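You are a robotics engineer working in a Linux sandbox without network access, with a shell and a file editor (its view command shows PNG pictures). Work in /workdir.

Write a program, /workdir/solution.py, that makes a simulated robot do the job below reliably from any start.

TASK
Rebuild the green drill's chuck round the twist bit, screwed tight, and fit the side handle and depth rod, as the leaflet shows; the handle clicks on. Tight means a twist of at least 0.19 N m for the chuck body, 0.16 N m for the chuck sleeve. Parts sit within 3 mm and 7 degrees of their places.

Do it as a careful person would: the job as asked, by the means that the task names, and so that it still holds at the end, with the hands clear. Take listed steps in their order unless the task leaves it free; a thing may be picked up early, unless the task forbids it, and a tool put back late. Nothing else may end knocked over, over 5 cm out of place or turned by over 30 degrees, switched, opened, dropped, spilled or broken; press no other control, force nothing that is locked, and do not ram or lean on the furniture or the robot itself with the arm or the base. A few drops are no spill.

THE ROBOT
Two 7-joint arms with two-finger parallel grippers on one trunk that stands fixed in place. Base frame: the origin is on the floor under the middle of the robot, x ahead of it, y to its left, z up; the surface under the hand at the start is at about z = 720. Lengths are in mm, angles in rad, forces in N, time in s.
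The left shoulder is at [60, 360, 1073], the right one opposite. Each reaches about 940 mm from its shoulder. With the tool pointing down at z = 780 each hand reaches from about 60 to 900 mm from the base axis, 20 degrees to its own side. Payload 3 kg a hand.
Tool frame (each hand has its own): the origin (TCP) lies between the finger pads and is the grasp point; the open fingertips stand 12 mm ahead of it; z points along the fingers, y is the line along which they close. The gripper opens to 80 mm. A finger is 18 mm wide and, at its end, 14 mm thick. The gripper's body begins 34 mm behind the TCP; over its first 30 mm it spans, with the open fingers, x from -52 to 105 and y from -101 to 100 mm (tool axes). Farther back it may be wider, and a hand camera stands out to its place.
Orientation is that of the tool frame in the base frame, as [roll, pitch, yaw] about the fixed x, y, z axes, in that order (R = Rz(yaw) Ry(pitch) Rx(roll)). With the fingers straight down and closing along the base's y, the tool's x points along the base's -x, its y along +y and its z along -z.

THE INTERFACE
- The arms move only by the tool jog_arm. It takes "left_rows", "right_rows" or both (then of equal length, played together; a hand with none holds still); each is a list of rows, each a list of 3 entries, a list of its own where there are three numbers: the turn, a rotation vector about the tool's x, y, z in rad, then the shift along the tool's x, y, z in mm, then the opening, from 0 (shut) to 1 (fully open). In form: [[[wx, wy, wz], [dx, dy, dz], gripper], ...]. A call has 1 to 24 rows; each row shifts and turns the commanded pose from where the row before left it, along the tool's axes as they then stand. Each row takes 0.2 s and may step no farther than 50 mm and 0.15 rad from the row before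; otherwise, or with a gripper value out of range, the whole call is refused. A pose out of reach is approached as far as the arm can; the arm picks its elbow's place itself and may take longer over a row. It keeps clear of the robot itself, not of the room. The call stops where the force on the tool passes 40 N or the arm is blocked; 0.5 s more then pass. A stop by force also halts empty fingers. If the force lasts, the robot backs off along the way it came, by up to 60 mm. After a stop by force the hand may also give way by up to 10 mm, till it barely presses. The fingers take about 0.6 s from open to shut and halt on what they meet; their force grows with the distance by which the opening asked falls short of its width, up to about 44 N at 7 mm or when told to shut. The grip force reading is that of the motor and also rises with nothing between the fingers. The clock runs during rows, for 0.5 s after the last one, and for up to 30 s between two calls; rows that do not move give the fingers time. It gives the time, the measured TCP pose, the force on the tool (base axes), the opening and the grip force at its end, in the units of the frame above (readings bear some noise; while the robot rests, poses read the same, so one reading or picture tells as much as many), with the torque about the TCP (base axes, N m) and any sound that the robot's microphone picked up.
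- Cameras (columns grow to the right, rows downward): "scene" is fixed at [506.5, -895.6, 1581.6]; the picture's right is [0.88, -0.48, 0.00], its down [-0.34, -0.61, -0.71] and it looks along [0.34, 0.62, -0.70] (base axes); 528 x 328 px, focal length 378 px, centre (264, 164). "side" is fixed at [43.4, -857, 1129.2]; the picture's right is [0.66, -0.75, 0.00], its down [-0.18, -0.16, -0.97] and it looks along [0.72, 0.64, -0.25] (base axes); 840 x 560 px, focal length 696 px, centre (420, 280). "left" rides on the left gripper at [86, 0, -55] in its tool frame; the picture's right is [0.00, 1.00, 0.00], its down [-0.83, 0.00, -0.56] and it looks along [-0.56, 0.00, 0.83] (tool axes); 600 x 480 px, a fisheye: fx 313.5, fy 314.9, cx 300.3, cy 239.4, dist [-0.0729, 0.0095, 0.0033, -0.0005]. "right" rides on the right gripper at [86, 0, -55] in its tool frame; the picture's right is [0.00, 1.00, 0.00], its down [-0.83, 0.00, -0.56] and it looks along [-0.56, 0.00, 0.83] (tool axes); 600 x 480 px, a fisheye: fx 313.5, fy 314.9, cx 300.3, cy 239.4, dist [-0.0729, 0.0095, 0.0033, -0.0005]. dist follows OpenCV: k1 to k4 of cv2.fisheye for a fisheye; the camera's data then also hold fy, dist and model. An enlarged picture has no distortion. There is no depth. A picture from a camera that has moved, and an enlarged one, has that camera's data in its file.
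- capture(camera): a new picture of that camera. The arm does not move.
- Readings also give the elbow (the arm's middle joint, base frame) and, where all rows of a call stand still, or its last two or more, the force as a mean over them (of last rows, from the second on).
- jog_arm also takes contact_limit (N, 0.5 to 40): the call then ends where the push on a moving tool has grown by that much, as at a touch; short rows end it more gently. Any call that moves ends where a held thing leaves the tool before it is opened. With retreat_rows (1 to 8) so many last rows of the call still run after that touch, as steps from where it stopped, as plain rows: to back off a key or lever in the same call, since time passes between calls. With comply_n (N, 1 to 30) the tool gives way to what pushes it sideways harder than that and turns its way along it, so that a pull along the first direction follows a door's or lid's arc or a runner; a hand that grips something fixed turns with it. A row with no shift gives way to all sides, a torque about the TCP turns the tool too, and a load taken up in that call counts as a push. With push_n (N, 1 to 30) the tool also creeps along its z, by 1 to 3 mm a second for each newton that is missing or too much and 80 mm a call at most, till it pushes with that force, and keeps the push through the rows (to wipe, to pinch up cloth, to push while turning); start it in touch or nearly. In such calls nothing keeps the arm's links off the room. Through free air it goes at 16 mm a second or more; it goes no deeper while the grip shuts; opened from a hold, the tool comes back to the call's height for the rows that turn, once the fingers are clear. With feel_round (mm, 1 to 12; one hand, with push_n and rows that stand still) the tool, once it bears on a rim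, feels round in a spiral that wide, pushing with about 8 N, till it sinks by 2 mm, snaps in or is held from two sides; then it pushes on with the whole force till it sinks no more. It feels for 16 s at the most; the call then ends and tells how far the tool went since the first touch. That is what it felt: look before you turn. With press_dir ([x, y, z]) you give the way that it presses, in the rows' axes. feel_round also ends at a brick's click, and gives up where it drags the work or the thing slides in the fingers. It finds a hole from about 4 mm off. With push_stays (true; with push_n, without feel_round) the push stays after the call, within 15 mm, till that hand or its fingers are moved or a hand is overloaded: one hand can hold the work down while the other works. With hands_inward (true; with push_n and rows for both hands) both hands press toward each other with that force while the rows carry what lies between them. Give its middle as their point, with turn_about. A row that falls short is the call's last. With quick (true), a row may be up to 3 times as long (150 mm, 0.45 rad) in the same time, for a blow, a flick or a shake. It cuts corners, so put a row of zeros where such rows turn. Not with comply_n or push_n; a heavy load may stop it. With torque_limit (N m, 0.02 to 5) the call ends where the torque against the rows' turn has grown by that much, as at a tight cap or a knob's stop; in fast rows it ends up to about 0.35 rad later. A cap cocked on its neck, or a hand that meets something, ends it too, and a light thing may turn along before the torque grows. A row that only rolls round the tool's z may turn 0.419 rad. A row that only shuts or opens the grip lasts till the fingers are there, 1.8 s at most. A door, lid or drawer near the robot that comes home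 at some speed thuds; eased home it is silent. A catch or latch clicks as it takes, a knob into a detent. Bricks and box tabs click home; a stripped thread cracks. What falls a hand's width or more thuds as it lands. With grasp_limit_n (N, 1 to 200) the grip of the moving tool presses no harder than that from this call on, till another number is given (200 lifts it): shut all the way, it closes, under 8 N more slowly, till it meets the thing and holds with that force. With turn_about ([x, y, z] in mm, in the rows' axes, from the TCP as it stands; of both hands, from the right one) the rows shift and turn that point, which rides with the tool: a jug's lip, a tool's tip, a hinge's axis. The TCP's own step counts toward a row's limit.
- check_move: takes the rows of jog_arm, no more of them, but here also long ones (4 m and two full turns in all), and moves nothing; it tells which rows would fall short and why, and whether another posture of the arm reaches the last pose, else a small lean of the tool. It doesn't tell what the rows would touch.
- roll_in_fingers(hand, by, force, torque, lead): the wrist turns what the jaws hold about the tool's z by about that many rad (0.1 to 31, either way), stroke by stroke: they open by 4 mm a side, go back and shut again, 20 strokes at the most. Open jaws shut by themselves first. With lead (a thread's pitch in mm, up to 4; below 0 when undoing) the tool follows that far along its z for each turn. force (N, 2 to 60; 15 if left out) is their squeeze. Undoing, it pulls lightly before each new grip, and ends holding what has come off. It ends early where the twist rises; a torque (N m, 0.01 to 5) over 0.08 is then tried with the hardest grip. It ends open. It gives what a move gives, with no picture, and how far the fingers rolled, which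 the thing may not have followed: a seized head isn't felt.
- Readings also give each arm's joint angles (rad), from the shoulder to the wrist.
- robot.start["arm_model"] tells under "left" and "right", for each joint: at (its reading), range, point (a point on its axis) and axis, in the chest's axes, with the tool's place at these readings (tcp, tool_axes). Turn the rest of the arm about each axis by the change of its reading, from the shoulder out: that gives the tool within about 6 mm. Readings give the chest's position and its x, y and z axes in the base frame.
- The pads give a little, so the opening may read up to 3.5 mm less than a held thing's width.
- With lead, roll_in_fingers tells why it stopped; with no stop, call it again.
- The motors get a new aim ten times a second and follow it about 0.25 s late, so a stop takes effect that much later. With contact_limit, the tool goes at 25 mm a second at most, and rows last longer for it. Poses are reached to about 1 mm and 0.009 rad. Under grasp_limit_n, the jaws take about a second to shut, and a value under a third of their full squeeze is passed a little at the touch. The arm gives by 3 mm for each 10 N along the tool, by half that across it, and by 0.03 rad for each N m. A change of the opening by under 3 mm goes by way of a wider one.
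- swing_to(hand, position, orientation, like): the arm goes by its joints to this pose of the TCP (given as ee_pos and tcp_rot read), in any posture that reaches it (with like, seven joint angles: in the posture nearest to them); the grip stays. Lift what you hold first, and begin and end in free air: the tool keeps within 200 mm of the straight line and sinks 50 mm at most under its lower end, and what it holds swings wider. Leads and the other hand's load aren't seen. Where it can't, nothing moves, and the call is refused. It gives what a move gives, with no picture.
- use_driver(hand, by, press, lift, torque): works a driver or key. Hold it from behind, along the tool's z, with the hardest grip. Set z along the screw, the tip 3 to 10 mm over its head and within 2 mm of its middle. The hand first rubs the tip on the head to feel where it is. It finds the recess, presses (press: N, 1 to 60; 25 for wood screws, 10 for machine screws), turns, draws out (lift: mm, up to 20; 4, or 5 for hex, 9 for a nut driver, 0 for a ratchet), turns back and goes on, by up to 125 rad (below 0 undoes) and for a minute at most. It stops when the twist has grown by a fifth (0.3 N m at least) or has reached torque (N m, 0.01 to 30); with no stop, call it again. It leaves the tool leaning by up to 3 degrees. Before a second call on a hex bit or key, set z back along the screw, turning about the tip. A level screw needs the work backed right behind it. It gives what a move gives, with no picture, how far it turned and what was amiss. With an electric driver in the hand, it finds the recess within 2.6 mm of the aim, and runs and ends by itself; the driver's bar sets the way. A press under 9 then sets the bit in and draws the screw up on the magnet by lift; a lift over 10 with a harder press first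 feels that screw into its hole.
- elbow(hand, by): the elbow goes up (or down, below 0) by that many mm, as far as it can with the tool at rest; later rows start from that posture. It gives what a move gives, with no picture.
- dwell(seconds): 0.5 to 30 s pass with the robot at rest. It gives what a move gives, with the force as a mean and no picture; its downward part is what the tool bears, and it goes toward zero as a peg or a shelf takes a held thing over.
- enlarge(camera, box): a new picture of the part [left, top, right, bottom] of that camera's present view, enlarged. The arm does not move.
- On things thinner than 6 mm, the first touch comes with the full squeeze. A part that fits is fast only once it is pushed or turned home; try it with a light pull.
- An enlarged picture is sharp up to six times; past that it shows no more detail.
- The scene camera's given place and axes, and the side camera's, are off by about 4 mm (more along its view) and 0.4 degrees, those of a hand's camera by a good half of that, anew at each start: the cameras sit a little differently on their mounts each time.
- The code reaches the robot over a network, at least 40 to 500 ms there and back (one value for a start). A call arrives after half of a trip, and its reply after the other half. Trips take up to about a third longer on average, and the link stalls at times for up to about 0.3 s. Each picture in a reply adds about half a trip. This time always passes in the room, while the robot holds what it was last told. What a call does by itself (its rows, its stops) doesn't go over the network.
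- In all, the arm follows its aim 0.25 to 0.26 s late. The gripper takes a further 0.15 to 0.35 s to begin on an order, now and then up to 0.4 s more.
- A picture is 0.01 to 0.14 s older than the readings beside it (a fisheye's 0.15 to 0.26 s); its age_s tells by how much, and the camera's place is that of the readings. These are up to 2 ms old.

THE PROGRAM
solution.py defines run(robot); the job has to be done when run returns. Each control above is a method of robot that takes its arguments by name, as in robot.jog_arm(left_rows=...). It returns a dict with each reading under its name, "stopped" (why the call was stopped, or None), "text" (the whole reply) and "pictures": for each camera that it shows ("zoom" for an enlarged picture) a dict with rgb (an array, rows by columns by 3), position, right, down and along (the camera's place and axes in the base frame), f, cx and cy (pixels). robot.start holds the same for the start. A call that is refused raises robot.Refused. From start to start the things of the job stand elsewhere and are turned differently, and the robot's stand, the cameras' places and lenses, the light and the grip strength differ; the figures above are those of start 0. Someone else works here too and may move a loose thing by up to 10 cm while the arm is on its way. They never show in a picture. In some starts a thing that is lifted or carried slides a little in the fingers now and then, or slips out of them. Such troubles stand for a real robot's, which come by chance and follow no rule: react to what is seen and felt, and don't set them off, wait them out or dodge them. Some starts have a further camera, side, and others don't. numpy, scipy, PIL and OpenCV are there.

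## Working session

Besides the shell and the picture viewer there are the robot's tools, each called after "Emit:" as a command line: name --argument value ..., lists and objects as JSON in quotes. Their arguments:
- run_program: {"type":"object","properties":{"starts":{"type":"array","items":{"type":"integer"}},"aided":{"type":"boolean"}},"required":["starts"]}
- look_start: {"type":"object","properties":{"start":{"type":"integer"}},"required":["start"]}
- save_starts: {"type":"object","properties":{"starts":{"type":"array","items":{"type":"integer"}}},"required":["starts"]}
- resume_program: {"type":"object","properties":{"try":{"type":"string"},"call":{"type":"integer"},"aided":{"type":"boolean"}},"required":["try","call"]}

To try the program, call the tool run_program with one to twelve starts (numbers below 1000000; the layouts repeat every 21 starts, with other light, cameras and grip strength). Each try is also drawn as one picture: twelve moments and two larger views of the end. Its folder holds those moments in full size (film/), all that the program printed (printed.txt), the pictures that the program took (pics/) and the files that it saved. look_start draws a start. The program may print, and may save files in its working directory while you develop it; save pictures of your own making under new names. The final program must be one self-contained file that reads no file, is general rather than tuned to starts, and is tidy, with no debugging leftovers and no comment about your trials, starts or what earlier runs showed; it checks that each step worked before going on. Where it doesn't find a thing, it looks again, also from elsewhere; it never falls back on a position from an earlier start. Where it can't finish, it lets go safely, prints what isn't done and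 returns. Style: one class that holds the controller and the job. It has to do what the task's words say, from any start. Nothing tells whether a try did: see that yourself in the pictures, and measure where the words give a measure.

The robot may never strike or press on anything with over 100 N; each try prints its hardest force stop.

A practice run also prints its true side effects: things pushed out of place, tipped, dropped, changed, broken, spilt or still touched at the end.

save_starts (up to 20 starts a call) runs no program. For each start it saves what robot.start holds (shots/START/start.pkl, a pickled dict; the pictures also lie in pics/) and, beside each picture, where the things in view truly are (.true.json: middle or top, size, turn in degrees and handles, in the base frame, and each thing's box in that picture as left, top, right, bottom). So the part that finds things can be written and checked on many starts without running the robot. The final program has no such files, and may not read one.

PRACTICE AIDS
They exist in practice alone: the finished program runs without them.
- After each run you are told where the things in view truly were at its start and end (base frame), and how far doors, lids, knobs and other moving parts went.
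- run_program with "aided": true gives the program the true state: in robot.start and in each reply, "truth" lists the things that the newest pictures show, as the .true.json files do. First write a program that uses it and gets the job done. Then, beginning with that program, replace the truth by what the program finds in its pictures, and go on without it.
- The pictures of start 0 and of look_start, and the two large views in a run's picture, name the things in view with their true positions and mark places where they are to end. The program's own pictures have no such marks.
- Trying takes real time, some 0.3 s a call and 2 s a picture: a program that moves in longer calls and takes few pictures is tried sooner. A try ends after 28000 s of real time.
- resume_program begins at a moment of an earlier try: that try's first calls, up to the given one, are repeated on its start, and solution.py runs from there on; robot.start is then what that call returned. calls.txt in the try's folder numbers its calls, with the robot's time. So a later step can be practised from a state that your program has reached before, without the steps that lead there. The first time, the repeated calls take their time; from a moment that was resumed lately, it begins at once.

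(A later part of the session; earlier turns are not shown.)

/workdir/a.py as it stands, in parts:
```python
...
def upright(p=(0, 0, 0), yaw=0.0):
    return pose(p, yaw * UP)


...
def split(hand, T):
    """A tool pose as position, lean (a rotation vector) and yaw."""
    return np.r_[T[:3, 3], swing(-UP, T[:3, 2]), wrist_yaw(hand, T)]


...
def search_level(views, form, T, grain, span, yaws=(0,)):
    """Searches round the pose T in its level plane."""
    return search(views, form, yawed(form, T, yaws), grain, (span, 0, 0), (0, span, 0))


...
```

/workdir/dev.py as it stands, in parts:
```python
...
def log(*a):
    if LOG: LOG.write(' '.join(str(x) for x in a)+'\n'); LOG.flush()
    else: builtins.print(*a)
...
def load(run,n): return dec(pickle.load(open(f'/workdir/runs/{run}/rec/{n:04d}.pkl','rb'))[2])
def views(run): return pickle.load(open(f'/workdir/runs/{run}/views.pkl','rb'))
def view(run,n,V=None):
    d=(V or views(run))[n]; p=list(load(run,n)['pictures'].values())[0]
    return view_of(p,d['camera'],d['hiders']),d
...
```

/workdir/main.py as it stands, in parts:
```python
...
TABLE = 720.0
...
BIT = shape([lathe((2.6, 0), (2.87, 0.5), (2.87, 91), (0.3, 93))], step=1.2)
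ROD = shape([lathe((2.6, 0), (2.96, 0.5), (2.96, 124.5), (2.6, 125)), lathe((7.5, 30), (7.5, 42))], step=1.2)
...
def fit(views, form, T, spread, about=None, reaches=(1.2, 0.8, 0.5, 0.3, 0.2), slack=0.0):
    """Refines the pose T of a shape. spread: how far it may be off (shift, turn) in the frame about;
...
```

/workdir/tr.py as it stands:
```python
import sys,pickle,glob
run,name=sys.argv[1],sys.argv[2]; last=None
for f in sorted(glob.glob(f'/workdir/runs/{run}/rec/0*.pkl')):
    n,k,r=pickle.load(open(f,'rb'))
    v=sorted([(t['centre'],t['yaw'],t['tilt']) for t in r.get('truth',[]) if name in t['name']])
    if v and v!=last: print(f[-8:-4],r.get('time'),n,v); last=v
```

```bash
cd /workdir; sed -n '486,500p' runs/035_start78/log.txt | cut -c1-220; python tr.py 035_start78 rod | awk '$1>=480 && $1<=640' | cut -c1-100 | awk 'NR<8 || NR%6==0'; cat > s9.py <<'EOF'
from dev import *
import re
# standing search in the first lookout after each loss of a thin part
for r in sorted(glob.glob('runs/0[23]*')):
    try: V=views(r[5:]); L=open(r+'/log.txt').read().split('\n')
    except Exception: continue
    for l in L:
        m=re.match(r'>>> (\d+) Trouble: the (twist bit|depth rod) slipped',l)
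        if not m: continue
        n=int(m[1]); ks=[k for k in V if k>n and 'look_over' in V[k]['stack']]
        if not ks: continue
        try:
            k=ks[0]; v,d=view(r[5:],k,V); name,kw,rep=pickle.load(open(f'{r}/rec/{n:04d}.pkl','rb'))
        except Exception: continue
        T=d['T']; form=BIT if 'bit' in m[2] else ROD
        t=[t for t in d['truth'] if m[2].split()[1] in t['name']]
        h='left' if 'left_rows' in kw else 'right'; p=rep[h+'_ee_pos']
        P=search_level([v],form,upright((*p[:2],TABLE)),2,50); P,s=fit([v],form,P,(3,3,.3,0,0,0))
        print(r[5:],n,m[2],P[:2,3],'%.2f'%s,t and (t[0]['centre'],t[0]['tilt']))
EOF
python s9.py
```

```text
#483 t=912.4 grip<take  left=1 grasp_limit_n=200 p=[587.9 -65.3 734.6] F=[-0.6 0.3 0.4] Mz=0.0 w=5.3  
#484 t=914.0 fetch<fit_rod  left=5 p=[587.4 -64.5 779.4] F=[0.8 0.5 -0.2] Mz=-0.02 w=5.3  
#485 t=920.8 travel<carry  left=24 p=[599.9 -76.9 857.0] F=[-1.1 -0.3 -1.1] Mz=-0.02 w=5.3  
#486 t=926.2 travel<carry  left=24 p=[623.0 -85.8 883.8] F=[0.2 -0.8 0.5] Mz=-0.01 w=5.6  
#487 t=927.4 travel<carry  left=2 p=[641.6 -77.6 859.6] F=[-0.5 -0.8 -0.8] Mz=-0.02 w=0.1  stopped in row 2: the held thing left the tool; the commanded pose is now the measured one
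>>> 487 Trouble: the depth rod slipped out of the fingers.
#488 t=928.6 grip<back_off  left=1 grasp_limit_n=200 p=[641.7 -77.6 859.9] F=[-0.4 -0.2 0.1] Mz=-0.04 w=10.1  
#489 t=932.9 travel<park  left=18 p=[479.3 380.6 1034.3] F=[-1.3 -0.5 0.0] Mz=0.03 w=10.1  
#490 t=936.0 travel<look_over  right=12 p=[551.8 -73.1 933.1] F=[-0.8 -0.2 0.2] Mz=-0.01 w=0.0  
#493 t=942.1 travel<near_views  right=17 p=[897.2 -376.7 795.4] F=[0.7 0.1 -0.2] Mz=-0.01 w=80.0  
#497 t=947.1 travel<near_views  right=14 p=[896.3 -376.7 859.1] F=[-0.3 0.6 0.4] Mz=0.02 w=80.0  
  fit 499 <genexpr> ROD [ 890.45 -309.91  729.72] yaw-80.6 tilt93.1 share=0.41 err[ 266.6 -289.5  -56.7] true yaw-131.0 tilt0 z[720.0, 845.0]
  fit 499 <genexpr> ROD [ 907.46 -428.79  724.57] yaw-49.5 tilt78.7 share=0.51 err[ 255.5 -288.2  -46.2] true yaw-131.0 tilt0 z[720.0, 845.0]
  fit 499 <genexpr> ROD [ 891.85 -311.62  727.8 ] yaw21.8 tilt89.4 share=0.62 err[ 264.3 -291.8  -54.6] true yaw-131.0 tilt0 z[720.0, 845.0]
  fit 499 <genexpr> ROD [ 893.29 -308.74  722.63] yaw117.0 tilt83.9 share=0.50 err[ 263.7 -288.7  -53.7] true yaw-131.0 tilt0 z[720.0, 845.0]
0483 912.4 jog_arm [([636.0, -68.0, 726.0], 92.0, 93)]
0484 914.0 jog_arm [([636.0, -67.0, 771.0], 93.0, 93)]
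0485 920.8 jog_arm [([630.0, -51.0, 828.0], 142.0, 61)]
0486 926.2 jog_arm [([634.0, -82.0, 797.0], -131.0, 0)]
0487 927.4 jog_arm [([634.0, -82.0, 781.0], -131.0, 1)]
0488 928.6 jog_arm [([634.0, -82.0, 783.0], -131.0, 0)]
0624 1184.3 jog_arm [([638.0, -81.0, 782.0], -131.0, 4)]
023_start1 297 twist bit [676.29 145.99] 0.32 ([667.0, 166.0, 723.0], 90)
023_start20 287 twist bit [706.87  35.63] 0.59 ([689.0, 15.0, 723.0], 90)
023_start4 289 twist bit [599.81 157.45] 0.78 ([593.0, 155.0, 723.0], 90)
023_start4 445 depth rod [697.46 -29.95] 0.32 ([653.0, -67.0, 726.0], 93)
025_start49 260 twist bit [704.11   0.1 ] 0.23 ([654.0, -90.0, 723.0], 90)
025_start50 251 twist bit [754.81 228.77] 0.53 ([767.0, 226.0, 758.0], 90)
025_start50 416 depth rod [603.26 173.98] 0.57 ([660.0, 176.0, 726.0], 93)
026_start45 397 twist bit [ 691.99 -156.1 ] 0.45 ([688.0, -152.0, 734.0], 76)
026_start45 592 depth rod [ 693.87 -120.44] 0.33 ([688.0, -207.0, 726.0], 93)
026_start47 301 twist bit [ 606.6  -134.08] 0.68 ([606.0, -138.0, 723.0], 90)
026_start47 341 twist bit [689.04 -71.63] 0.30 ([409.0, -333.0, 3.0], 90)
026_start54 273 twist bit [ 704.   -157.46] 0.23 ([686.0, -197.0, 723.0], 90)
026_start54 346 twist bit [ 634.89 -194.32] 0.46 ([657.0, -200.0, 723.0], 90)
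028_start74 431 depth rod [672.93 -63.45] 0.69 ([683.0, -55.0, 726.0], 93)
028_start74 482 depth rod [670.5  -59.63] 0.20 ([636.0, -32.0, 726.0], 93)
034_start64 411 twist bit [680.67 -64.67] 0.36 ([678.0, -54.0, 723.0], 90)
034_start64 632 depth rod [694.1    5.01] 0.15 ([652.0, -16.0, 726.0], 93)
034_start68 473 twist bit [704.75  36.71] 0.08 ([644.0, 71.0, 723.0], 90)
034_start68 516 twist bit [ 621.5  -117.52] 0.33 ([615.0, -101.0, 723.0], 90)
034_start69 366 twist bit [ 616.89 -123.57] 0.40 ([683.0, -137.0, 723.0], 90)
034_start69 408 twist bit [ 622.05 -124.  ] 0.55 ([699.0, -78.0, 723.0], 90)
034_start69 649 depth rod [ 690.85 -112.32] 0.35 ([643.0, -229.0, 726.0], 93)
034_start77 346 twist bit [703.27 -71.89] 0.42 ([641.0, -123.0, 723.0], 90)
034_start77 651 depth rod [ 691.14 -112.12] 0.32 ([659.0, -224.0, 726.0], 93)
035_start78 487 depth rod [634.65 -81.69] 0.96 ([634.0, -82.0, 783.0], 0)
```

Emit:
run_program --starts '[83,84,85,86,87,88,89,90,91,92,93,94]' --aided true

```text
start 83: the program ran to its end; ended at 810 s after 409 calls; force stops 0; side effects: none; picture: runs/036_start83/film.png
truly, at the start (base frame, mm): chuck jaw middle [775.0, 281.0, 761.0], turned -90.0 degrees; chuck jaw middle [775.0, 231.0, 761.0], turned -90.0 degrees; chuck jaw middle [775.0, 181.0, 761.0], turned -90.0 degrees; lacing twist bit middle [825.0, 230.0, 772.0], turned -90.0 degrees; depth rod middle [825.0, 170.0, 787.0], turned -90.0 degrees; side handle middle [822.0, 76.0, 735.0], turned 13.0 degrees; chuck body middle [700.0, -173.0, 736.0], turned -74.0 degrees; chuck sleeve middle [591.0, -185.0, 738.0], turned -120.0 degrees
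truly, at the end (base frame, mm): chuck jaw middle [786.0, -24.0, 978.0], turned 46.0 degrees; chuck jaw middle [772.0, -28.0, 978.0], turned 165.0 degrees; chuck jaw middle [782.0, -38.0, 978.0], turned -74.0 degrees; lacing twist bit middle [780.0, -30.0, 1009.0], turned -34.0 degrees; depth rod middle [781.0, -70.0, 969.0], turned -18.0 degrees; side handle middle [779.0, 15.0, 933.0], turned -88.0 degrees; chuck body middle [780.0, -30.0, 961.0], turned -74.0 degrees; chuck sleeve middle [780.0, -30.0, 973.0], turned 177.0 degrees
#41 t=79.1 Trouble: the side handle had to be drawn into the open.
#409 t=810.3 The chuck is rebuilt and tight; the side handle and the depth rod are on.

start 84: the program ran to its end; ended at 772 s after 444 calls; force stops 0; side effects: none; picture: runs/036_start84/film.png
truly, at the start (base frame, mm): chuck jaw middle [775.0, 181.0, 761.0], turned -90.0 degrees; chuck jaw middle [775.0, 131.0, 761.0], turned -90.0 degrees; chuck jaw middle [775.0, 81.0, 761.0], turned -90.0 degrees; lacing twist bit middle [825.0, 130.0, 772.0], turned -90.0 degrees; depth rod middle [825.0, 70.0, 787.0], turned -90.0 degrees; side handle middle [673.0, -37.0, 735.0], turned -134.0 degrees; chuck body middle [820.0, -442.0, 736.0], turned 166.0 degrees; chuck sleeve middle [703.0, -510.0, 738.0], turned -21.0 degrees; spare burr middle [825.0, 190.0, 756.0], turned -90.0 degrees
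truly, at the end (base frame, mm): chuck jaw middle [785.0, -124.0, 978.0], turned 47.0 degrees; chuck jaw middle [772.0, -128.0, 978.0], turned 167.0 degrees; chuck jaw middle [783.0, -138.0, 978.0], turned -73.0 degrees; lacing twist bit middle [780.0, -129.0, 1009.0], turned -53.0 degrees; depth rod middle [781.0, -170.0, 969.0], turned -30.0 degrees; side handle middle [780.0, -85.0, 933.0], turned -89.0 degrees; chuck body middle [780.0, -130.0, 961.0], turned 167.0 degrees; chuck sleeve middle [780.0, -130.0, 973.0], turned -174.0 degrees
#444 t=772.1 The chuck is rebuilt and tight; the side handle and the depth rod are on.

start 85: the program ran to its end; ended at 846 s after 416 calls; force stops 0; side effects: none; picture: runs/036_start85/film.png
truly, at the start (base frame, mm): chuck jaw middle [775.0, 281.0, 761.0], turned -90.0 degrees; chuck jaw middle [775.0, 231.0, 761.0], turned -90.0 degrees; chuck jaw middle [775.0, 181.0, 761.0], turned -90.0 degrees; lacing twist bit middle [825.0, 230.0, 772.0], turned -90.0 degrees; depth rod middle [825.0, 170.0, 787.0], turned -90.0 degrees; side handle middle [691.0, 372.0, 735.0], turned 16.0 degrees; chuck body middle [726.0, -301.0, 736.0], turned 74.0 degrees; chuck sleeve middle [637.0, -168.0, 738.0], turned -172.0 degrees
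truly, at the end (base frame, mm): chuck jaw middle [783.0, -22.0, 978.0], turned 64.0 degrees; chuck jaw middle [772.0, -31.0, 978.0], turned -176.0 degrees; chuck jaw middle [785.0, -37.0, 978.0], turned -56.0 degrees; lacing twist bit middle [780.0, -29.0, 1009.0], turned -36.0 degrees; depth rod middle [781.0, -70.0, 969.0], turned -20.0 degrees; side handle middle [779.0, 15.0, 933.0], turned -89.0 degrees; chuck body middle [780.0, -30.0, 961.0], turned 64.0 degrees; chuck sleeve middle [780.0, -30.0, 973.0], turned -178.0 degrees
#416 t=846.1 The chuck is rebuilt and tight; the side handle and the depth rod are on.

start 86: the program ran to its end; ended at 897 s after 441 calls; force stops 0; side effects: none; picture: runs/036_start86/film.png
truly, at the start (base frame, mm): chuck jaw middle [775.0, 181.0, 761.0], turned -90.0 degrees; chuck jaw middle [775.0, 131.0, 761.0], turned -90.0 degrees; chuck jaw middle [775.0, 81.0, 761.0], turned -90.0 degrees; lacing twist bit middle [825.0, 130.0, 772.0], turned -90.0 degrees; depth rod middle [825.0, 70.0, 787.0], turned -90.0 degrees; side handle middle [656.0, -33.0, 735.0], turned -60.0 degrees; chuck body middle [663.0, -268.0, 736.0], turned 67.0 degrees; chuck sleeve middle [787.0, -377.0, 738.0], turned -50.0 degrees
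truly, at the end (base frame, mm): chuck jaw middle [785.0, -124.0, 978.0], turned 51.0 degrees; chuck jaw middle [772.0, -129.0, 978.0], turned 171.0 degrees; chuck jaw middle [783.0, -138.0, 978.0], turned -69.0 degrees; lacing twist bit middle [780.0, -130.0, 1009.0], turned -60.0 degrees; depth rod middle [779.0, -170.0, 969.0], turned -32.0 degrees; side handle middle [781.0, -85.0, 933.0], turned -91.0 degrees; chuck body middle [780.0, -130.0, 961.0], turned 51.0 degrees; chuck sleeve middle [780.0, -130.0, 973.0], turned -53.0 degrees
#33 t=0 Trouble: the side handle is not where it was.
#441 t=897.1 The chuck is rebuilt and tight; the side handle and the depth rod are on.

start 87: the program ran to its end; ended at 932 s after 509 calls; force stops 0; side effects: none; picture: runs/036_start87/film.png
truly, at the start (base frame, mm): chuck jaw middle [775.0, 181.0, 761.0], turned -90.0 degrees; chuck jaw middle [775.0, 131.0, 761.0], turned -90.0 degrees; chuck jaw middle [775.0, 81.0, 761.0], turned -90.0 degrees; lacing twist bit middle [825.0, 130.0, 772.0], turned -90.0 degrees; depth rod middle [825.0, 70.0, 787.0], turned -90.0 degrees; side handle middle [669.0, 132.0, 735.0], turned 122.0 degrees; chuck body middle [656.0, -159.0, 736.0], turned -32.0 degrees; chuck sleeve middle [650.0, -300.0, 738.0], turned -43.0 degrees; spare burr middle [825.0, 190.0, 756.0], turned -90.0 degrees
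truly, at the end (base frame, mm): chuck jaw middle [781.0, -122.0, 978.0], turned 85.0 degrees; chuck jaw middle [772.0, -133.0, 978.0], turned -156.0 degrees; chuck jaw middle [787.0, -134.0, 978.0], turned -36.0 degrees; lacing twist bit middle [780.0, -130.0, 1009.0], turned -67.0 degrees; depth rod middle [780.0, -170.0, 969.0], turned -29.0 degrees; side handle middle [780.0, -85.0, 933.0], turned -90.0 degrees; chuck body middle [780.0, -130.0, 961.0], turned -36.0 degrees; chuck sleeve middle [780.0, -130.0, 973.0], turned -49.0 degrees
#63 t=0 Trouble: the chuck body is not where it was.
#83 t=109.1 Trouble: the chuck body slipped out of the fingers.
#215 t=0 Trouble: the chuck jaw is not where it was.
#509 t=931.8 The chuck is rebuilt and tight; the side handle and the depth rod are on.

start 88: the program ran to its end; ended at 1255 s after 636 calls; force stops 0; side effects: none; picture: runs/036_start88/film.png
truly, at the start (base frame, mm): chuck jaw middle [775.0, 231.0, 761.0], turned -90.0 degrees; chuck jaw middle [775.0, 181.0, 761.0], turned -90.0 degrees; chuck jaw middle [775.0, 131.0, 761.0], turned -90.0 degrees; lacing twist bit middle [825.0, 180.0, 772.0], turned -90.0 degrees; depth rod middle [825.0, 120.0, 787.0], turned -90.0 degrees; side handle middle [647.0, -77.0, 735.0], turned -56.0 degrees; chuck body middle [797.0, -317.0, 736.0], turned 0.0 degrees; chuck sleeve middle [882.0, -126.0, 738.0], turned 10.0 degrees
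truly, at the end (base frame, mm): chuck jaw middle [783.0, -72.0, 978.0], turned 65.0 degrees; chuck jaw middle [772.0, -81.0, 978.0], turned -176.0 degrees; chuck jaw middle [785.0, -87.0, 978.0], turned -54.0 degrees; lacing twist bit middle [780.0, -81.0, 1009.0], turned -34.0 degrees; depth rod middle [661.0, 171.0, 726.0], turned -91.0 degrees; side handle middle [781.0, -35.0, 933.0], turned -91.0 degrees; chuck body middle [780.0, -80.0, 961.0], turned -54.0 degrees; chuck sleeve middle [888.0, -142.0, 738.0], turned 11.0 degrees
#66 t=153.8 Trouble: the depth rod does not go in.
#79 t=182.1 Trouble: the right hand has no free way.
#79 t=182.1 Trouble: the right hand has no free way.
#97 t=217.7 Trouble: the depth rod does not come between the fingers.
#232 t=452.2 Trouble: the chuck jaw slipped out of the fingers.
#259 t=498.3 Trouble: the chuck jaw had to be moved into the open.
#284 t=559.3 Trouble: the chuck jaw slipped out of the fingers.
#425 t=0 Trouble: the chuck sleeve is not where it was.
#440 t=0 Trouble: the chuck sleeve cannot be reached where it lies.
#465 t=0 Trouble: the chuck sleeve cannot be reached where it lies.
#522 t=0 Trouble: the chuck sleeve cannot be reached where it lies.
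#576 t=0 Trouble: the chuck sleeve cannot be reached where it lies.
#635 t=0 Trouble: the chuck sleeve cannot be reached where it lies.
#636 t=1255.4 Not fitted: chuck sleeve, depth rod; the chuck sleeve cannot be reached where it lies.

start 89: the program ran to its end; ended at 1167 s after 495 calls; force stops 0; side effects: none; picture: runs/036_start89/film.png
truly, at the start (base frame, mm): chuck jaw middle [775.0, 181.0, 761.0], turned -90.0 degrees; chuck jaw middle [775.0, 131.0, 761.0], turned -90.0 degrees; chuck jaw middle [775.0, 81.0, 761.0], turned -90.0 degrees; lacing twist bit middle [825.0, 130.0, 772.0], turned -90.0 degrees; depth rod middle [825.0, 70.0, 787.0], turned -90.0 degrees; side handle middle [696.0, 10.0, 735.0], turned 3.0 degrees; chuck body middle [698.0, -118.0, 736.0], turned -122.0 degrees; chuck sleeve middle [705.0, -438.0, 738.0], turned 64.0 degrees; spare burr middle [825.0, 190.0, 756.0], turned -90.0 degrees
truly, at the end (base frame, mm): chuck jaw middle [787.0, -126.0, 978.0], turned 26.0 degrees; chuck jaw middle [773.0, -125.0, 978.0], turned 146.0 degrees; chuck jaw middle [780.0, -138.0, 978.0], turned -95.0 degrees; lacing twist bit middle [780.0, -130.0, 1009.0], turned -66.0 degrees; depth rod middle [779.0, -170.0, 969.0], turned -31.0 degrees; side handle middle [781.0, -85.0, 933.0], turned -91.0 degrees; chuck body middle [780.0, -130.0, 961.0], turned -94.0 degrees; chuck sleeve middle [780.0, -130.0, 973.0], turned -110.0 degrees
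#63 t=0 Trouble: the chuck body is not where it was.
#177 t=0 Trouble: the chuck jaw is not where it was.
#268 t=614.0 Trouble: the chuck jaw does not come between the fingers.
#495 t=1166.8 The chuck is rebuilt and tight; the side handle and the depth rod are on.

start 90: the program ran to its end; ended at 821 s after 398 calls; force stops 0; side effects: none; picture: runs/036_start90/film.png
truly, at the start (base frame, mm): chuck jaw middle [775.0, 181.0, 761.0], turned -90.0 degrees; chuck jaw middle [775.0, 131.0, 761.0], turned -90.0 degrees; chuck jaw middle [775.0, 81.0, 761.0], turned -90.0 degrees; lacing twist bit middle [825.0, 130.0, 772.0], turned -90.0 degrees; depth rod middle [825.0, 70.0, 787.0], turned -90.0 degrees; side handle middle [666.0, 61.0, 735.0], turned 60.0 degrees; chuck body middle [847.0, -344.0, 736.0], turned -97.0 degrees; chuck sleeve middle [634.0, -140.0, 738.0], turned -134.0 degrees; spare burr middle [825.0, 190.0, 756.0], turned -90.0 degrees
truly, at the end (base frame, mm): chuck jaw middle [785.0, -123.0, 978.0], turned 54.0 degrees; chuck jaw middle [772.0, -129.0, 978.0], turned 173.0 degrees; chuck jaw middle [783.0, -137.0, 978.0], turned -65.0 degrees; lacing twist bit middle [780.0, -130.0, 1009.0], turned -68.0 degrees; depth rod middle [779.0, -170.0, 969.0], turned -31.0 degrees; side handle middle [781.0, -85.0, 933.0], turned -91.0 degrees; chuck body middle [780.0, -130.0, 961.0], turned 175.0 degrees; chuck sleeve middle [780.0, -130.0, 973.0], turned -130.0 degrees
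#398 t=821.1 The chuck is rebuilt and tight; the side handle and the depth rod are on.

start 91: the program ran to its end; ended at 853 s after 407 calls; force stops 0; side effects: none; picture: runs/036_start91/film.png
truly, at the start (base frame, mm): chuck jaw middle [775.0, 281.0, 761.0], turned -90.0 degrees; chuck jaw middle [775.0, 231.0, 761.0], turned -90.0 degrees; chuck jaw middle [775.0, 181.0, 761.0], turned -90.0 degrees; lacing twist bit middle [825.0, 230.0, 772.0], turned -90.0 degrees; depth rod middle [825.0, 170.0, 787.0], turned -90.0 degrees; side handle middle [710.0, 183.0, 735.0], turned -86.0 degrees; chuck body middle [782.0, -369.0, 736.0], turned -106.0 degrees; chuck sleeve middle [666.0, -340.0, 738.0], turned 73.0 degrees
truly, at the end (base frame, mm): chuck jaw middle [788.0, -28.0, 978.0], turned 14.0 degrees; chuck jaw middle [774.0, -24.0, 978.0], turned 134.0 degrees; chuck jaw middle [778.0, -38.0, 978.0], turned -106.0 degrees; lacing twist bit middle [780.0, -30.0, 1009.0], turned -37.0 degrees; depth rod middle [780.0, -70.0, 969.0], turned -12.0 degrees; side handle middle [781.0, 15.0, 933.0], turned -91.0 degrees; chuck body middle [780.0, -30.0, 961.0], turned -106.0 degrees; chuck sleeve middle [780.0, -30.0, 973.0], turned 47.0 degrees
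#34 t=0 Trouble: the side handle is not where it was.
#163 t=0 Trouble: the chuck jaw does not go in.
#407 t=852.8 The chuck is rebuilt and tight; the side handle and the depth rod are on.

start 92: the program ran to its end; ended at 459 s after 255 calls; force stops 0; side effects: none; picture: runs/036_start92/film.png
truly, at the start (base frame, mm): chuck jaw middle [775.0, 281.0, 761.0], turned -90.0 degrees; chuck jaw middle [775.0, 231.0, 761.0], turned -90.0 degrees; chuck jaw middle [775.0, 181.0, 761.0], turned -90.0 degrees; lacing twist bit middle [825.0, 230.0, 772.0], turned -90.0 degrees; depth rod middle [825.0, 170.0, 787.0], turned -90.0 degrees; side handle middle [678.0, 209.0, 735.0], turned 63.0 degrees; chuck body middle [823.0, -383.0, 736.0], turned -3.0 degrees; chuck sleeve middle [698.0, 24.0, 738.0], turned -74.0 degrees
truly, at the end (base frame, mm): chuck jaw middle [788.0, -30.0, 978.0], turned 1.0 degrees; chuck jaw middle [595.0, 282.0, 723.0], turned 31.0 degrees; chuck jaw middle [775.0, 181.0, 761.0], turned -90.0 degrees; lacing twist bit middle [825.0, 230.0, 772.0], turned -90.0 degrees; depth rod middle [825.0, 170.0, 787.0], turned -90.0 degrees; side handle middle [781.0, 15.0, 933.0], turned -91.0 degrees; chuck body middle [780.0, -30.0, 961.0], turned 1.0 degrees; chuck sleeve middle [698.0, 24.0, 738.0], turned -74.0 degrees; spare burr middle [825.0, 290.0, 756.0], turned -90.0 degrees
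#179 t=0 Trouble: the chuck jaw is not where it was.
#236 t=436.7 Trouble: the chuck jaw does not stay in its place.
#238 t=439.1 Trouble: the left hand fell short of its aim.
#240 t=441.6 Trouble: the left hand fell short of its aim.
#242 t=444.1 Trouble: the left hand fell short of its aim.
#244 t=446.7 Trouble: the left hand fell short of its aim.
#246 t=449.2 Trouble: the left hand fell short of its aim.
#247 t=450.4 Trouble: the left hand fell short of its aim.
#249 t=452.8 Trouble: the left hand fell short of its aim.
#251 t=454.9 Trouble: the left hand fell short of its aim.
#253 t=456.8 Trouble: the left hand fell short of its aim.
#255 t=458.7 Trouble: the left hand fell short of its aim.
#255 t=458.7 Not fitted: chuck jaw, twist bit, chuck sleeve, depth rod; the left hand fell short of its aim.

start 93: the program ran to its end; ended at 766 s after 409 calls; force stops 0; side effects: none; picture: runs/036_start93/film.png
truly, at the start (base frame, mm): chuck jaw middle [775.0, 281.0, 761.0], turned -90.0 degrees; chuck jaw middle [775.0, 231.0, 761.0], turned -90.0 degrees; chuck jaw middle [775.0, 181.0, 761.0], turned -90.0 degrees; lacing twist bit middle [825.0, 230.0, 772.0], turned -90.0 degrees; depth rod middle [825.0, 170.0, 787.0], turned -90.0 degrees; side handle middle [633.0, 77.0, 735.0], turned 51.0 degrees; chuck body middle [702.0, -247.0, 736.0], turned 17.0 degrees; chuck sleeve middle [637.0, -434.0, 738.0], turned 91.0 degrees; spare burr middle [825.0, 290.0, 756.0], turned -90.0 degrees
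truly, at the end (base frame, mm): chuck jaw middle [788.0, -27.0, 978.0], turned 20.0 degrees; chuck jaw middle [774.0, -25.0, 978.0], turned 136.0 degrees; chuck jaw middle [779.0, -38.0, 978.0], turned -102.0 degrees; lacing twist bit middle [780.0, -30.0, 1009.0], turned -42.0 degrees; depth rod middle [780.0, -70.0, 969.0], turned -21.0 degrees; side handle middle [780.0, 15.0, 933.0], turned -90.0 degrees; chuck body middle [780.0, -30.0, 961.0], turned 18.0 degrees; chuck sleeve middle [780.0, -30.0, 973.0], turned -41.0 degrees
#409 t=765.7 The chuck is rebuilt and tight; the side handle and the depth rod are on.

start 94: the program ran to its end; ended at 997 s after 480 calls; force stops 0; side effects: none; picture: runs/036_start94/film.png
truly, at the start (base frame, mm): chuck jaw middle [775.0, 181.0, 761.0], turned -90.0 degrees; chuck jaw middle [775.0, 131.0, 761.0], turned -90.0 degrees; chuck jaw middle [775.0, 81.0, 761.0], turned -90.0 degrees; lacing twist bit middle [825.0, 130.0, 772.0], turned -90.0 degrees; depth rod middle [825.0, 70.0, 787.0], turned -90.0 degrees; side handle middle [665.0, -21.0, 735.0], turned -88.0 degrees; chuck body middle [709.0, -385.0, 736.0], turned -148.0 degrees; chuck sleeve middle [679.0, -171.0, 738.0], turned -172.0 degrees
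truly, at the end (base frame, mm): chuck jaw middle [778.0, -122.0, 978.0], turned 101.0 degrees; chuck jaw middle [774.0, -135.0, 978.0], turned -139.0 degrees; chuck jaw middle [788.0, -133.0, 978.0], turned -19.0 degrees; lacing twist bit middle [780.0, -130.0, 1009.0], turned -50.0 degrees; depth rod middle [781.0, -170.0, 969.0], turned -26.0 degrees; side handle middle [779.0, -85.0, 933.0], turned -89.0 degrees; chuck body middle [780.0, -130.0, 961.0], turned -139.0 degrees; chuck sleeve middle [780.0, -130.0, 974.0], turned -31.0 degrees
#38 t=57.3 Trouble: the side handle slipped out of the fingers.
#194 t=371.8 Trouble: the chuck jaw does not come between the fingers.
#480 t=997.1 The chuck is rebuilt and tight; the side handle and the depth rod are on.
```

```bash
cd /workdir; cat pl.sh; grep -v "^  fit.*refit" runs/036_start88/log.txt | sed -n '14,110p' | cut -c1-210
```

```text
#!/bin/bash
# compact log view: pl.sh run from to
sed -E 's/stops so far: [0-9]+, the hardest at [0-9]+ N( \| )?//; s/jog_arm //; s/_rows//; s/, press_dir: \[[^]]*\]//; s/ M=\[[^,]*, [^,]*, ([^]]*)\]/ Mz=\1/; s/contact_limit/cl/; s/stopped in row ([0-9]+) \([a-z]+ hand\)/STOP\1/; s/: the force on the tool changed by as much as was asked.*$/ CONTACT/; s/\{(right|left): /{\1 /' runs/$1/printed.txt | grep -v -E '\{(right|left) 1\}' | sed -n "$2,$3p" | cut -c1-${4:-260}
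  fit 19 spot SLEEVE [ 879.42 -125.69  719.95] yaw0.0 tilt0.0 share=0.79 err[-2.6  0.3 -0. ] true yaw10.0 tilt0 z[720.0, 756.0]
#20 t=17.7 travel<park  right=4 p=[480.4 -379.0 1035.4] F=[-0.1 1.1 0.3] Mz=-0.02 w=0.3  
#21 t=20.9 travel<look_closely  left=12 p=[799.4 177.8 872.9] F=[-0.5 0.0 0.3] Mz=0.02 w=80.0  
  fit 24 look_closely RACK [800.54 180.11 753.58] yaw-89.8 tilt0.0 share=0.72 
#25 t=26.3 travel<park  left=15 p=[477.9 380.0 1031.6] F=[-0.6 0.3 0.7] Mz=-0.02 w=80.0  
#26 t=30.0 travel<look_closely  right=15 p=[776.7 -81.0 988.9] F=[-0.2 0.0 0.1] Mz=0.01 w=80.1  
  fit 28 look_closely NOSE [779.48 -79.92 940.03] yaw-90.9 tilt0.0 share=0.87 
  plan depth rod right grip 3 at [816. 116. 834.  14. -39.   0.  20.] to [ 876. -159.  847.   51.  -15.    0.   68.] True 0.52 0.70 cpu0.9
  plan depth rod right grip 3 at [816. 116. 834.  14. -39.   0.  20.] to [ 876. -159.  847.   51.  -15.    0.   68.] True 0.52 0.70 cpu0.9
#29 t=39.9 travel<take  right=22 p=[816.2 116.1 850.6] F=[0.5 0.3 0.7] Mz=0.02 w=27.7 cpu3.4 
#30 t=40.7 settle<take  right=1 cl=8 p=[816.1 116.8 849.6] F=[0.4 -0.2 0.6] Mz=0.0 w=27.7  
#31 t=41.6 settle<take  right=1 cl=8 p=[816.0 117.0 848.7] F=[0.3 0.0 0.3] Mz=0.0 w=27.7  
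#32 t=42.4 settle<take  right=1 cl=8 p=[815.7 116.0 848.0] F=[0.2 -0.1 0.7] Mz=0.01 w=27.7  
#33 t=43.6 take<fetch  right=3 cl=5 p=[815.2 116.4 834.1] F=[-0.7 -0.2 -0.1] Mz=0.02 w=27.7  
#34 t=44.9 grip<take  right=1 grasp_limit_n=200 p=[815.3 116.3 834.2] F=[0.4 0.8 -0.3] Mz=0.01 w=4.8  
#35 t=47.7 fetch<rake_sleeve  right=11 p=[815.2 116.2 877.4] F=[0.1 0.3 0.1] Mz=0.0 w=4.8  
#36 t=50.6 travel<carry  right=9 p=[646.3 117.7 878.9] F=[0.5 -0.2 -0.4] Mz=0.02 w=4.8  
#40 t=60.2 travel<carry  right=24 p=[798.6 -184.4 925.4] F=[0.4 -0.1 -0.3] Mz=-0.02 w=5.0 cpu2.7 
#41 t=62.1 travel<carry  right=6 p=[876.3 -158.6 891.2] F=[-0.3 0.5 -0.4] Mz=0.04 w=5.0  
#42 t=63.8 settle<rake_sleeve  right=5 cl=8 p=[876.2 -159.6 869.6] F=[0.4 0.0 0.8] Mz=-0.02 w=5.0  
#43 t=66.1 rake_sleeve  right=8 cl=4 p=[875.3 -159.7 847.4] F=[0.3 -1.0 -0.5] Mz=-0.01 w=5.0  
#44 t=71.5 rake_sleeve  right=24 p=[876.5 -299.7 847.3] F=[0.8 0.2 0.1] Mz=0.01 w=4.8  
#45 t=74.1 rake_sleeve  right=10 p=[875.4 -359.1 847.1] F=[0.5 -0.1 -0.3] Mz=-0.01 w=4.8  
#46 t=75.6 lift<rake_sleeve  right=4 p=[876.3 -358.8 877.5] F=[1.4 0.0 -0.9] Mz=-0.03 w=4.8  
#47 t=82.6 travel<carry  right=24 p=[648.8 62.9 1000.3] F=[0.4 -0.1 -0.3] Mz=-0.02 w=4.8  
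#48 t=85.9 travel<carry  right=10 p=[647.5 119.8 882.3] F=[-0.2 0.4 -0.7] Mz=-0.03 w=4.8  
#49 t=90.7 travel<side_views  left=20 p=[620.1 270.5 918.7] F=[-0.1 -0.7 -0.2] Mz=0.0 w=80.0  
  fit 51 side_views RACK [798.61 179.58 755.86] yaw-89.8 tilt0.0 share=0.62 
#55 t=100.4 travel<park  left=20 p=[479.6 380.8 1034.0] F=[-0.3 0.2 0.6] Mz=0.01 w=80.0 cpu3.2 
#56 t=103.3 travel<carry  right=10 p=[815.9 115.4 886.5] F=[0.2 0.6 0.5] Mz=0.0 w=4.8  
#57 t=104.8 settle<insert  right=4 cl=8 p=[813.3 114.3 882.8] F=[-0.3 0.4 -0.8] Mz=-0.06 w=4.8  
#58 t=105.9 settle<insert  right=3 cl=8 p=[812.0 112.8 882.4] F=[0.0 -0.2 -1.1] Mz=-0.01 w=4.8  
#59 t=106.7 settle<insert  right=2 cl=8 p=[811.0 112.8 882.1] F=[0.3 0.0 -0.8] Mz=0.02 w=4.8  
#60 t=107.6 settle<insert  right=2 cl=8 p=[811.0 112.7 881.8] F=[0.3 0.5 -0.9] Mz=-0.01 w=4.8  
#61 t=108.6 settle<insert  right=2 cl=8 p=[810.4 112.5 882.1] F=[-0.6 0.2 -0.5] Mz=-0.02 w=4.8  
#62 t=109.8 insert<rake_sleeve  right=22 cl=3 p=[808.9 111.1 878.1] F=[0.2 1.0 -0.3] Mz=0.03 w=4.8  
#63 t=111.3 press<insert  right=4 push_n=3 p=[808.9 110.9 872.9] F=[0.2 0.1 -0.3] Mz=0.02 w=4.8  
#64 t=123.9 press<insert  right=4 push_n=3 feel_round=3 p=[808.1 111.0 860.6] F=[-0.3 0.0 0.3] Mz=0.01 w=4.8  
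#65 t=136.5 press<insert  right=4 push_n=3 feel_round=3 p=[807.0 110.7 850.7] F=[0.9 0.0 0.1] Mz=-0.03 w=4.8  
#66 t=153.8 press<insert  right=4 push_n=3 feel_round=3 p=[807.0 109.5 846.1] F=[3.7 0.4 1.8] Mz=0.03 w=5.1  the right tool went since the first touch: [0.1 -1.2 -4.6]
>>> 66 Trouble: the depth rod does not go in.
#67 t=155.0 back_off  right=3 cl=15 p=[806.0 108.5 849.5] F=[3.9 2.5 -12.0] Mz=0.02 w=5.0  
#68 t=156.2 back_off  right=3 cl=15 p=[807.9 110.8 875.0] F=[0.0 -0.5 -0.2] Mz=-0.01 w=4.8  
#69 t=159.8 travel<carry  right=9 p=[644.3 113.1 876.4] F=[0.7 -0.9 -0.4] Mz=-0.01 w=4.8  
#73 t=167.7 travel<carry  right=24 p=[846.2 -346.2 903.2] F=[0.4 0.7 -0.6] Mz=0.01 w=4.8  
#74 t=168.5 travel<carry  right=1 p=[853.5 -346.7 902.3] F=[-0.4 0.1 -0.1] Mz=-0.02 w=4.8  
#75 t=170.1 settle<rake_sleeve  right=5 cl=8 p=[854.1 -346.8 879.8] F=[0.1 -0.7 0.0] Mz=0.0 w=4.8  
#76 t=172.4 rake_sleeve  right=8 cl=4 p=[853.0 -347.2 858.5] F=[0.6 0.9 0.6] Mz=0.0 w=4.8  
#77 t=178.0 rake_sleeve  right=24 p=[746.8 -437.1 858.0] F=[-0.3 -0.2 1.2] Mz=0.0 w=4.8  
#78 t=180.6 rake_sleeve  right=10 p=[701.9 -474.5 858.2] F=[-0.5 0.0 -0.3] Mz=0.02 w=4.8  
#79 t=182.1 lift<rake_sleeve  right=4 p=[701.1 -474.0 887.7] F=[-0.8 0.2 -0.2] Mz=-0.02 w=4.8  
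>>> 79 Trouble: the right hand has no free way.
>>> 79 Trouble: the right hand has no free way.
#80 t=191.5 travel<carry  right=24 p=[605.0 156.7 888.8] F=[-0.1 -0.4 -0.2] Mz=-0.03 w=4.8 cpu4.0 
#81 t=192.6 travel<carry  right=2 p=[605.0 172.4 887.6] F=[-0.9 -0.8 -1.4] Mz=0.0 w=4.8  
#85 t=197.2 set_down<put_aside  right=9 cl=4 p=[602.8 172.0 845.6] F=[0.3 -0.4 -0.9] Mz=-0.05 w=4.8  
#86 t=199.9 set_down<put_aside  right=16 cl=2 p=[603.1 173.0 839.9] F=[0.6 -0.2 0.7] Mz=-0.02 w=4.8  stopped in row 11: CONTACT
#87 t=201.2 grip<let_go  right=1 grasp_limit_n=200 p=[603.2 172.8 840.0] F=[0.5 -0.4 0.1] Mz=-0.03 w=27.4  
#88 t=202.6 lift<let_go  right=4 p=[602.8 172.4 870.9] F=[-0.2 0.1 -0.7] Mz=0.04 w=27.4  
  plan depth rod left grip 0 at [614. 173. 835.   7. -24.   0.  10.] to [823. 120. 842.   7. -37.   0.  10.] True 0.32 0.44 cpu0.7
#89 t=208.0 travel<park  right=20 p=[476.6 -379.7 1032.8] F=[-1.2 0.3 -0.4] Mz=-0.01 w=27.4  
#90 t=210.9 travel<take  left=11 p=[614.3 171.9 868.6] F=[0.0 -1.0 -0.1] Mz=0.05 w=28.3  
  fit 93 take ROD [596.69 165.92 720.64] yaw11.1 tilt13.2 share=0.26 err[-50.1  -5.1  55.5] true yaw-91.0 tilt93 z[715.0, 738.0]
#94 t=213.6 settle<take  left=2 cl=8 p=[620.9 166.3 867.3] F=[-0.8 0.2 0.8] Mz=0.0 w=28.3  
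#95 t=214.5 settle<take  left=1 cl=8 p=[620.9 165.2 866.4] F=[0.3 -0.1 0.6] Mz=0.01 w=28.3  
#96 t=216.5 take<fetch  left=7 cl=5 p=[621.5 165.1 833.8] F=[0.6 0.5 -0.7] Mz=-0.01 w=28.3  
#97 t=217.7 grip<take  left=1 grasp_limit_n=200 p=[621.4 165.4 833.9] F=[-0.5 -0.1 0.1] Mz=0.01 w=0.2  
>>> 97 Trouble: the depth rod does not come between the fingers.
#98 t=219.0 grip<back_off  left=1 grasp_limit_n=200 p=[621.4 165.4 833.9] F=[-0.2 -0.5 -0.4] Mz=0.0 w=9.8  
#99 t=221.3 travel<look_over  left=8 p=[510.1 165.8 934.7] F=[0.8 0.7 0.5] Mz=0.02 w=0.0  
  fit 102 look_over ROD [610.13 170.85 720.01] yaw0.0 tilt0.0 share=0.62 err[-50.9  -0.2  56.5] true yaw-91.0 tilt93 z[715.0, 738.0]
#103 t=226.0 travel<near_views  left=8 p=[642.2 170.1 796.1] F=[-0.9 -0.2 0.1] Mz=-0.02 w=79.8  
#106 t=231.6 travel<near_views  left=18 p=[643.5 170.8 795.4] F=[0.7 -0.4 -0.1] Mz=-0.01 w=79.8  
  fit 109 <genexpr> ROD [598.95 171.43 729.88] yaw-0.8 tilt93.1 share=0.90 err[ 0.4 -0.5  0.5] true yaw-91.0 tilt93 z[715.0, 738.0]
  plan side handle left grip 16 at [604. -16. 740.   0.   0.   0. -56.] to [ 637.   61.  740.    0.    0.    0. -120.] False 0.60 1.86 cpu0.8
#110 t=237.6 travel<take  left=11 p=[604.5 -16.7 770.4] F=[0.4 -1.0 -0.4] Mz=-0.01 w=51.5 cpu1.7 
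  fit 112 take HANDLE [ 671.9  -114.33  719.16] yaw-56.2 tilt0.0 share=0.93 err[-0.3  0.3 -0.9] true yaw-56.0 tilt0 z[720.0, 750.0]
#113 t=239.9 settle<take  left=1 cl=8 p=[605.3 -16.3 771.4] F=[-0.5 0.0 -0.2] Mz=0.06 w=51.5  
#114 t=240.8 settle<take  left=1 cl=8 p=[605.3 -16.3 771.4] F=[0.0 0.9 -0.7] Mz=-0.03 w=51.5  
#115 t=241.6 settle<take  left=1 cl=8 p=[606.5 -16.3 771.2] F=[-0.5 0.2 -0.4] Mz=-0.03 w=51.5  
#116 t=243.6 take<fetch  left=7 cl=5 p=[606.5 -15.3 739.4] F=[-0.1 0.1 0.0] Mz=0.02 w=51.5  
#117 t=244.8 grip<take  left=1 grasp_limit_n=200 p=[606.6 -15.2 739.5] F=[0.1 0.4 -0.1] Mz=-0.01 w=28.9  
#118 t=246.5 fetch<fit_handle  left=5 p=[606.8 -15.9 784.7] F=[1.3 0.4 -1.4] Mz=0.05 w=28.9  
#119 t=250.0 travel<carry  left=14 p=[637.8 61.8 784.9] F=[0.7 -0.1 0.3] Mz=0.0 w=28.9  
#122 t=254.5 set_down<fetch  left=8 cl=4 p=[637.9 63.0 746.4] F=[-0.4 0.2 -0.9] Mz=0.04 w=28.9  
#123 t=257.4 set_down<fetch  left=15 cl=2 p=[638.7 63.5 739.2] F=[-0.1 0.3 -1.1] Mz=0.0 w=28.9  stopped in row 11: CONTACT
#124 t=259.0 grip<let_go  left=1 grasp_limit_n=200 p=[638.8 64.0 739.7] F=[-0.6 -0.1 -0.4] Mz=0.0 w=52.1  
#125 t=260.4 lift<let_go  left=4 p=[638.9 63.8 771.4] F=[-0.3 -1.0 -0.4] Mz=-0.01 w=52.1  
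  plan side handle right grip 1 at [578. -41. 736.   0.   0.   0.  40.] to [779. -80. 935.   0.   0.   0.  69.] True 0.74 0.47 cpu0.2
#126 t=266.2 travel<park  left=24 p=[481.8 380.3 1034.2] F=[0.5 0.2 -0.9] Mz=-0.01 w=52.1  
#127 t=268.0 unwind<park swing_to hand=left p=[480.2 379.8 1033.7] F=[-0.2 -0.6 -0.8] Mz=0.03 w=52.1  
#128 t=272.0 travel<take  right=16 p=[577.0 -41.3 769.1] F=[-0.5 -0.6 0.8] Mz=0.0 w=79.3  
  fit 131 take HANDLE [580.16 -40.09 719.56] yaw-119.2 tilt0.0 share=0.90 err[-0.8 -0.6 -0.5] true yaw-119.0 tilt0 z[720.0, 750.0]
#132 t=274.6 settle<take  right=1 cl=8 p=[581.0 -39.9 767.5] F=[0.5 -0.3 -0.6] Mz=-0.05 w=79.3  
#133 t=275.4 settle<take  right=1 cl=8 p=[580.6 -40.8 767.5] F=[-0.8 -0.7 0.1] Mz=0.01 w=79.3  
#134 t=276.2 settle<take  right=1 cl=8 p=[580.5 -40.7 767.5] F=[0.8 0.3 -0.8] Mz=0.01 w=79.3  
#135 t=277.1 settle<take  right=1 cl=8 p=[580.5 -40.7 767.5] F=[-0.2 -0.2 -0.4] Mz=-0.01 w=79.3  
```

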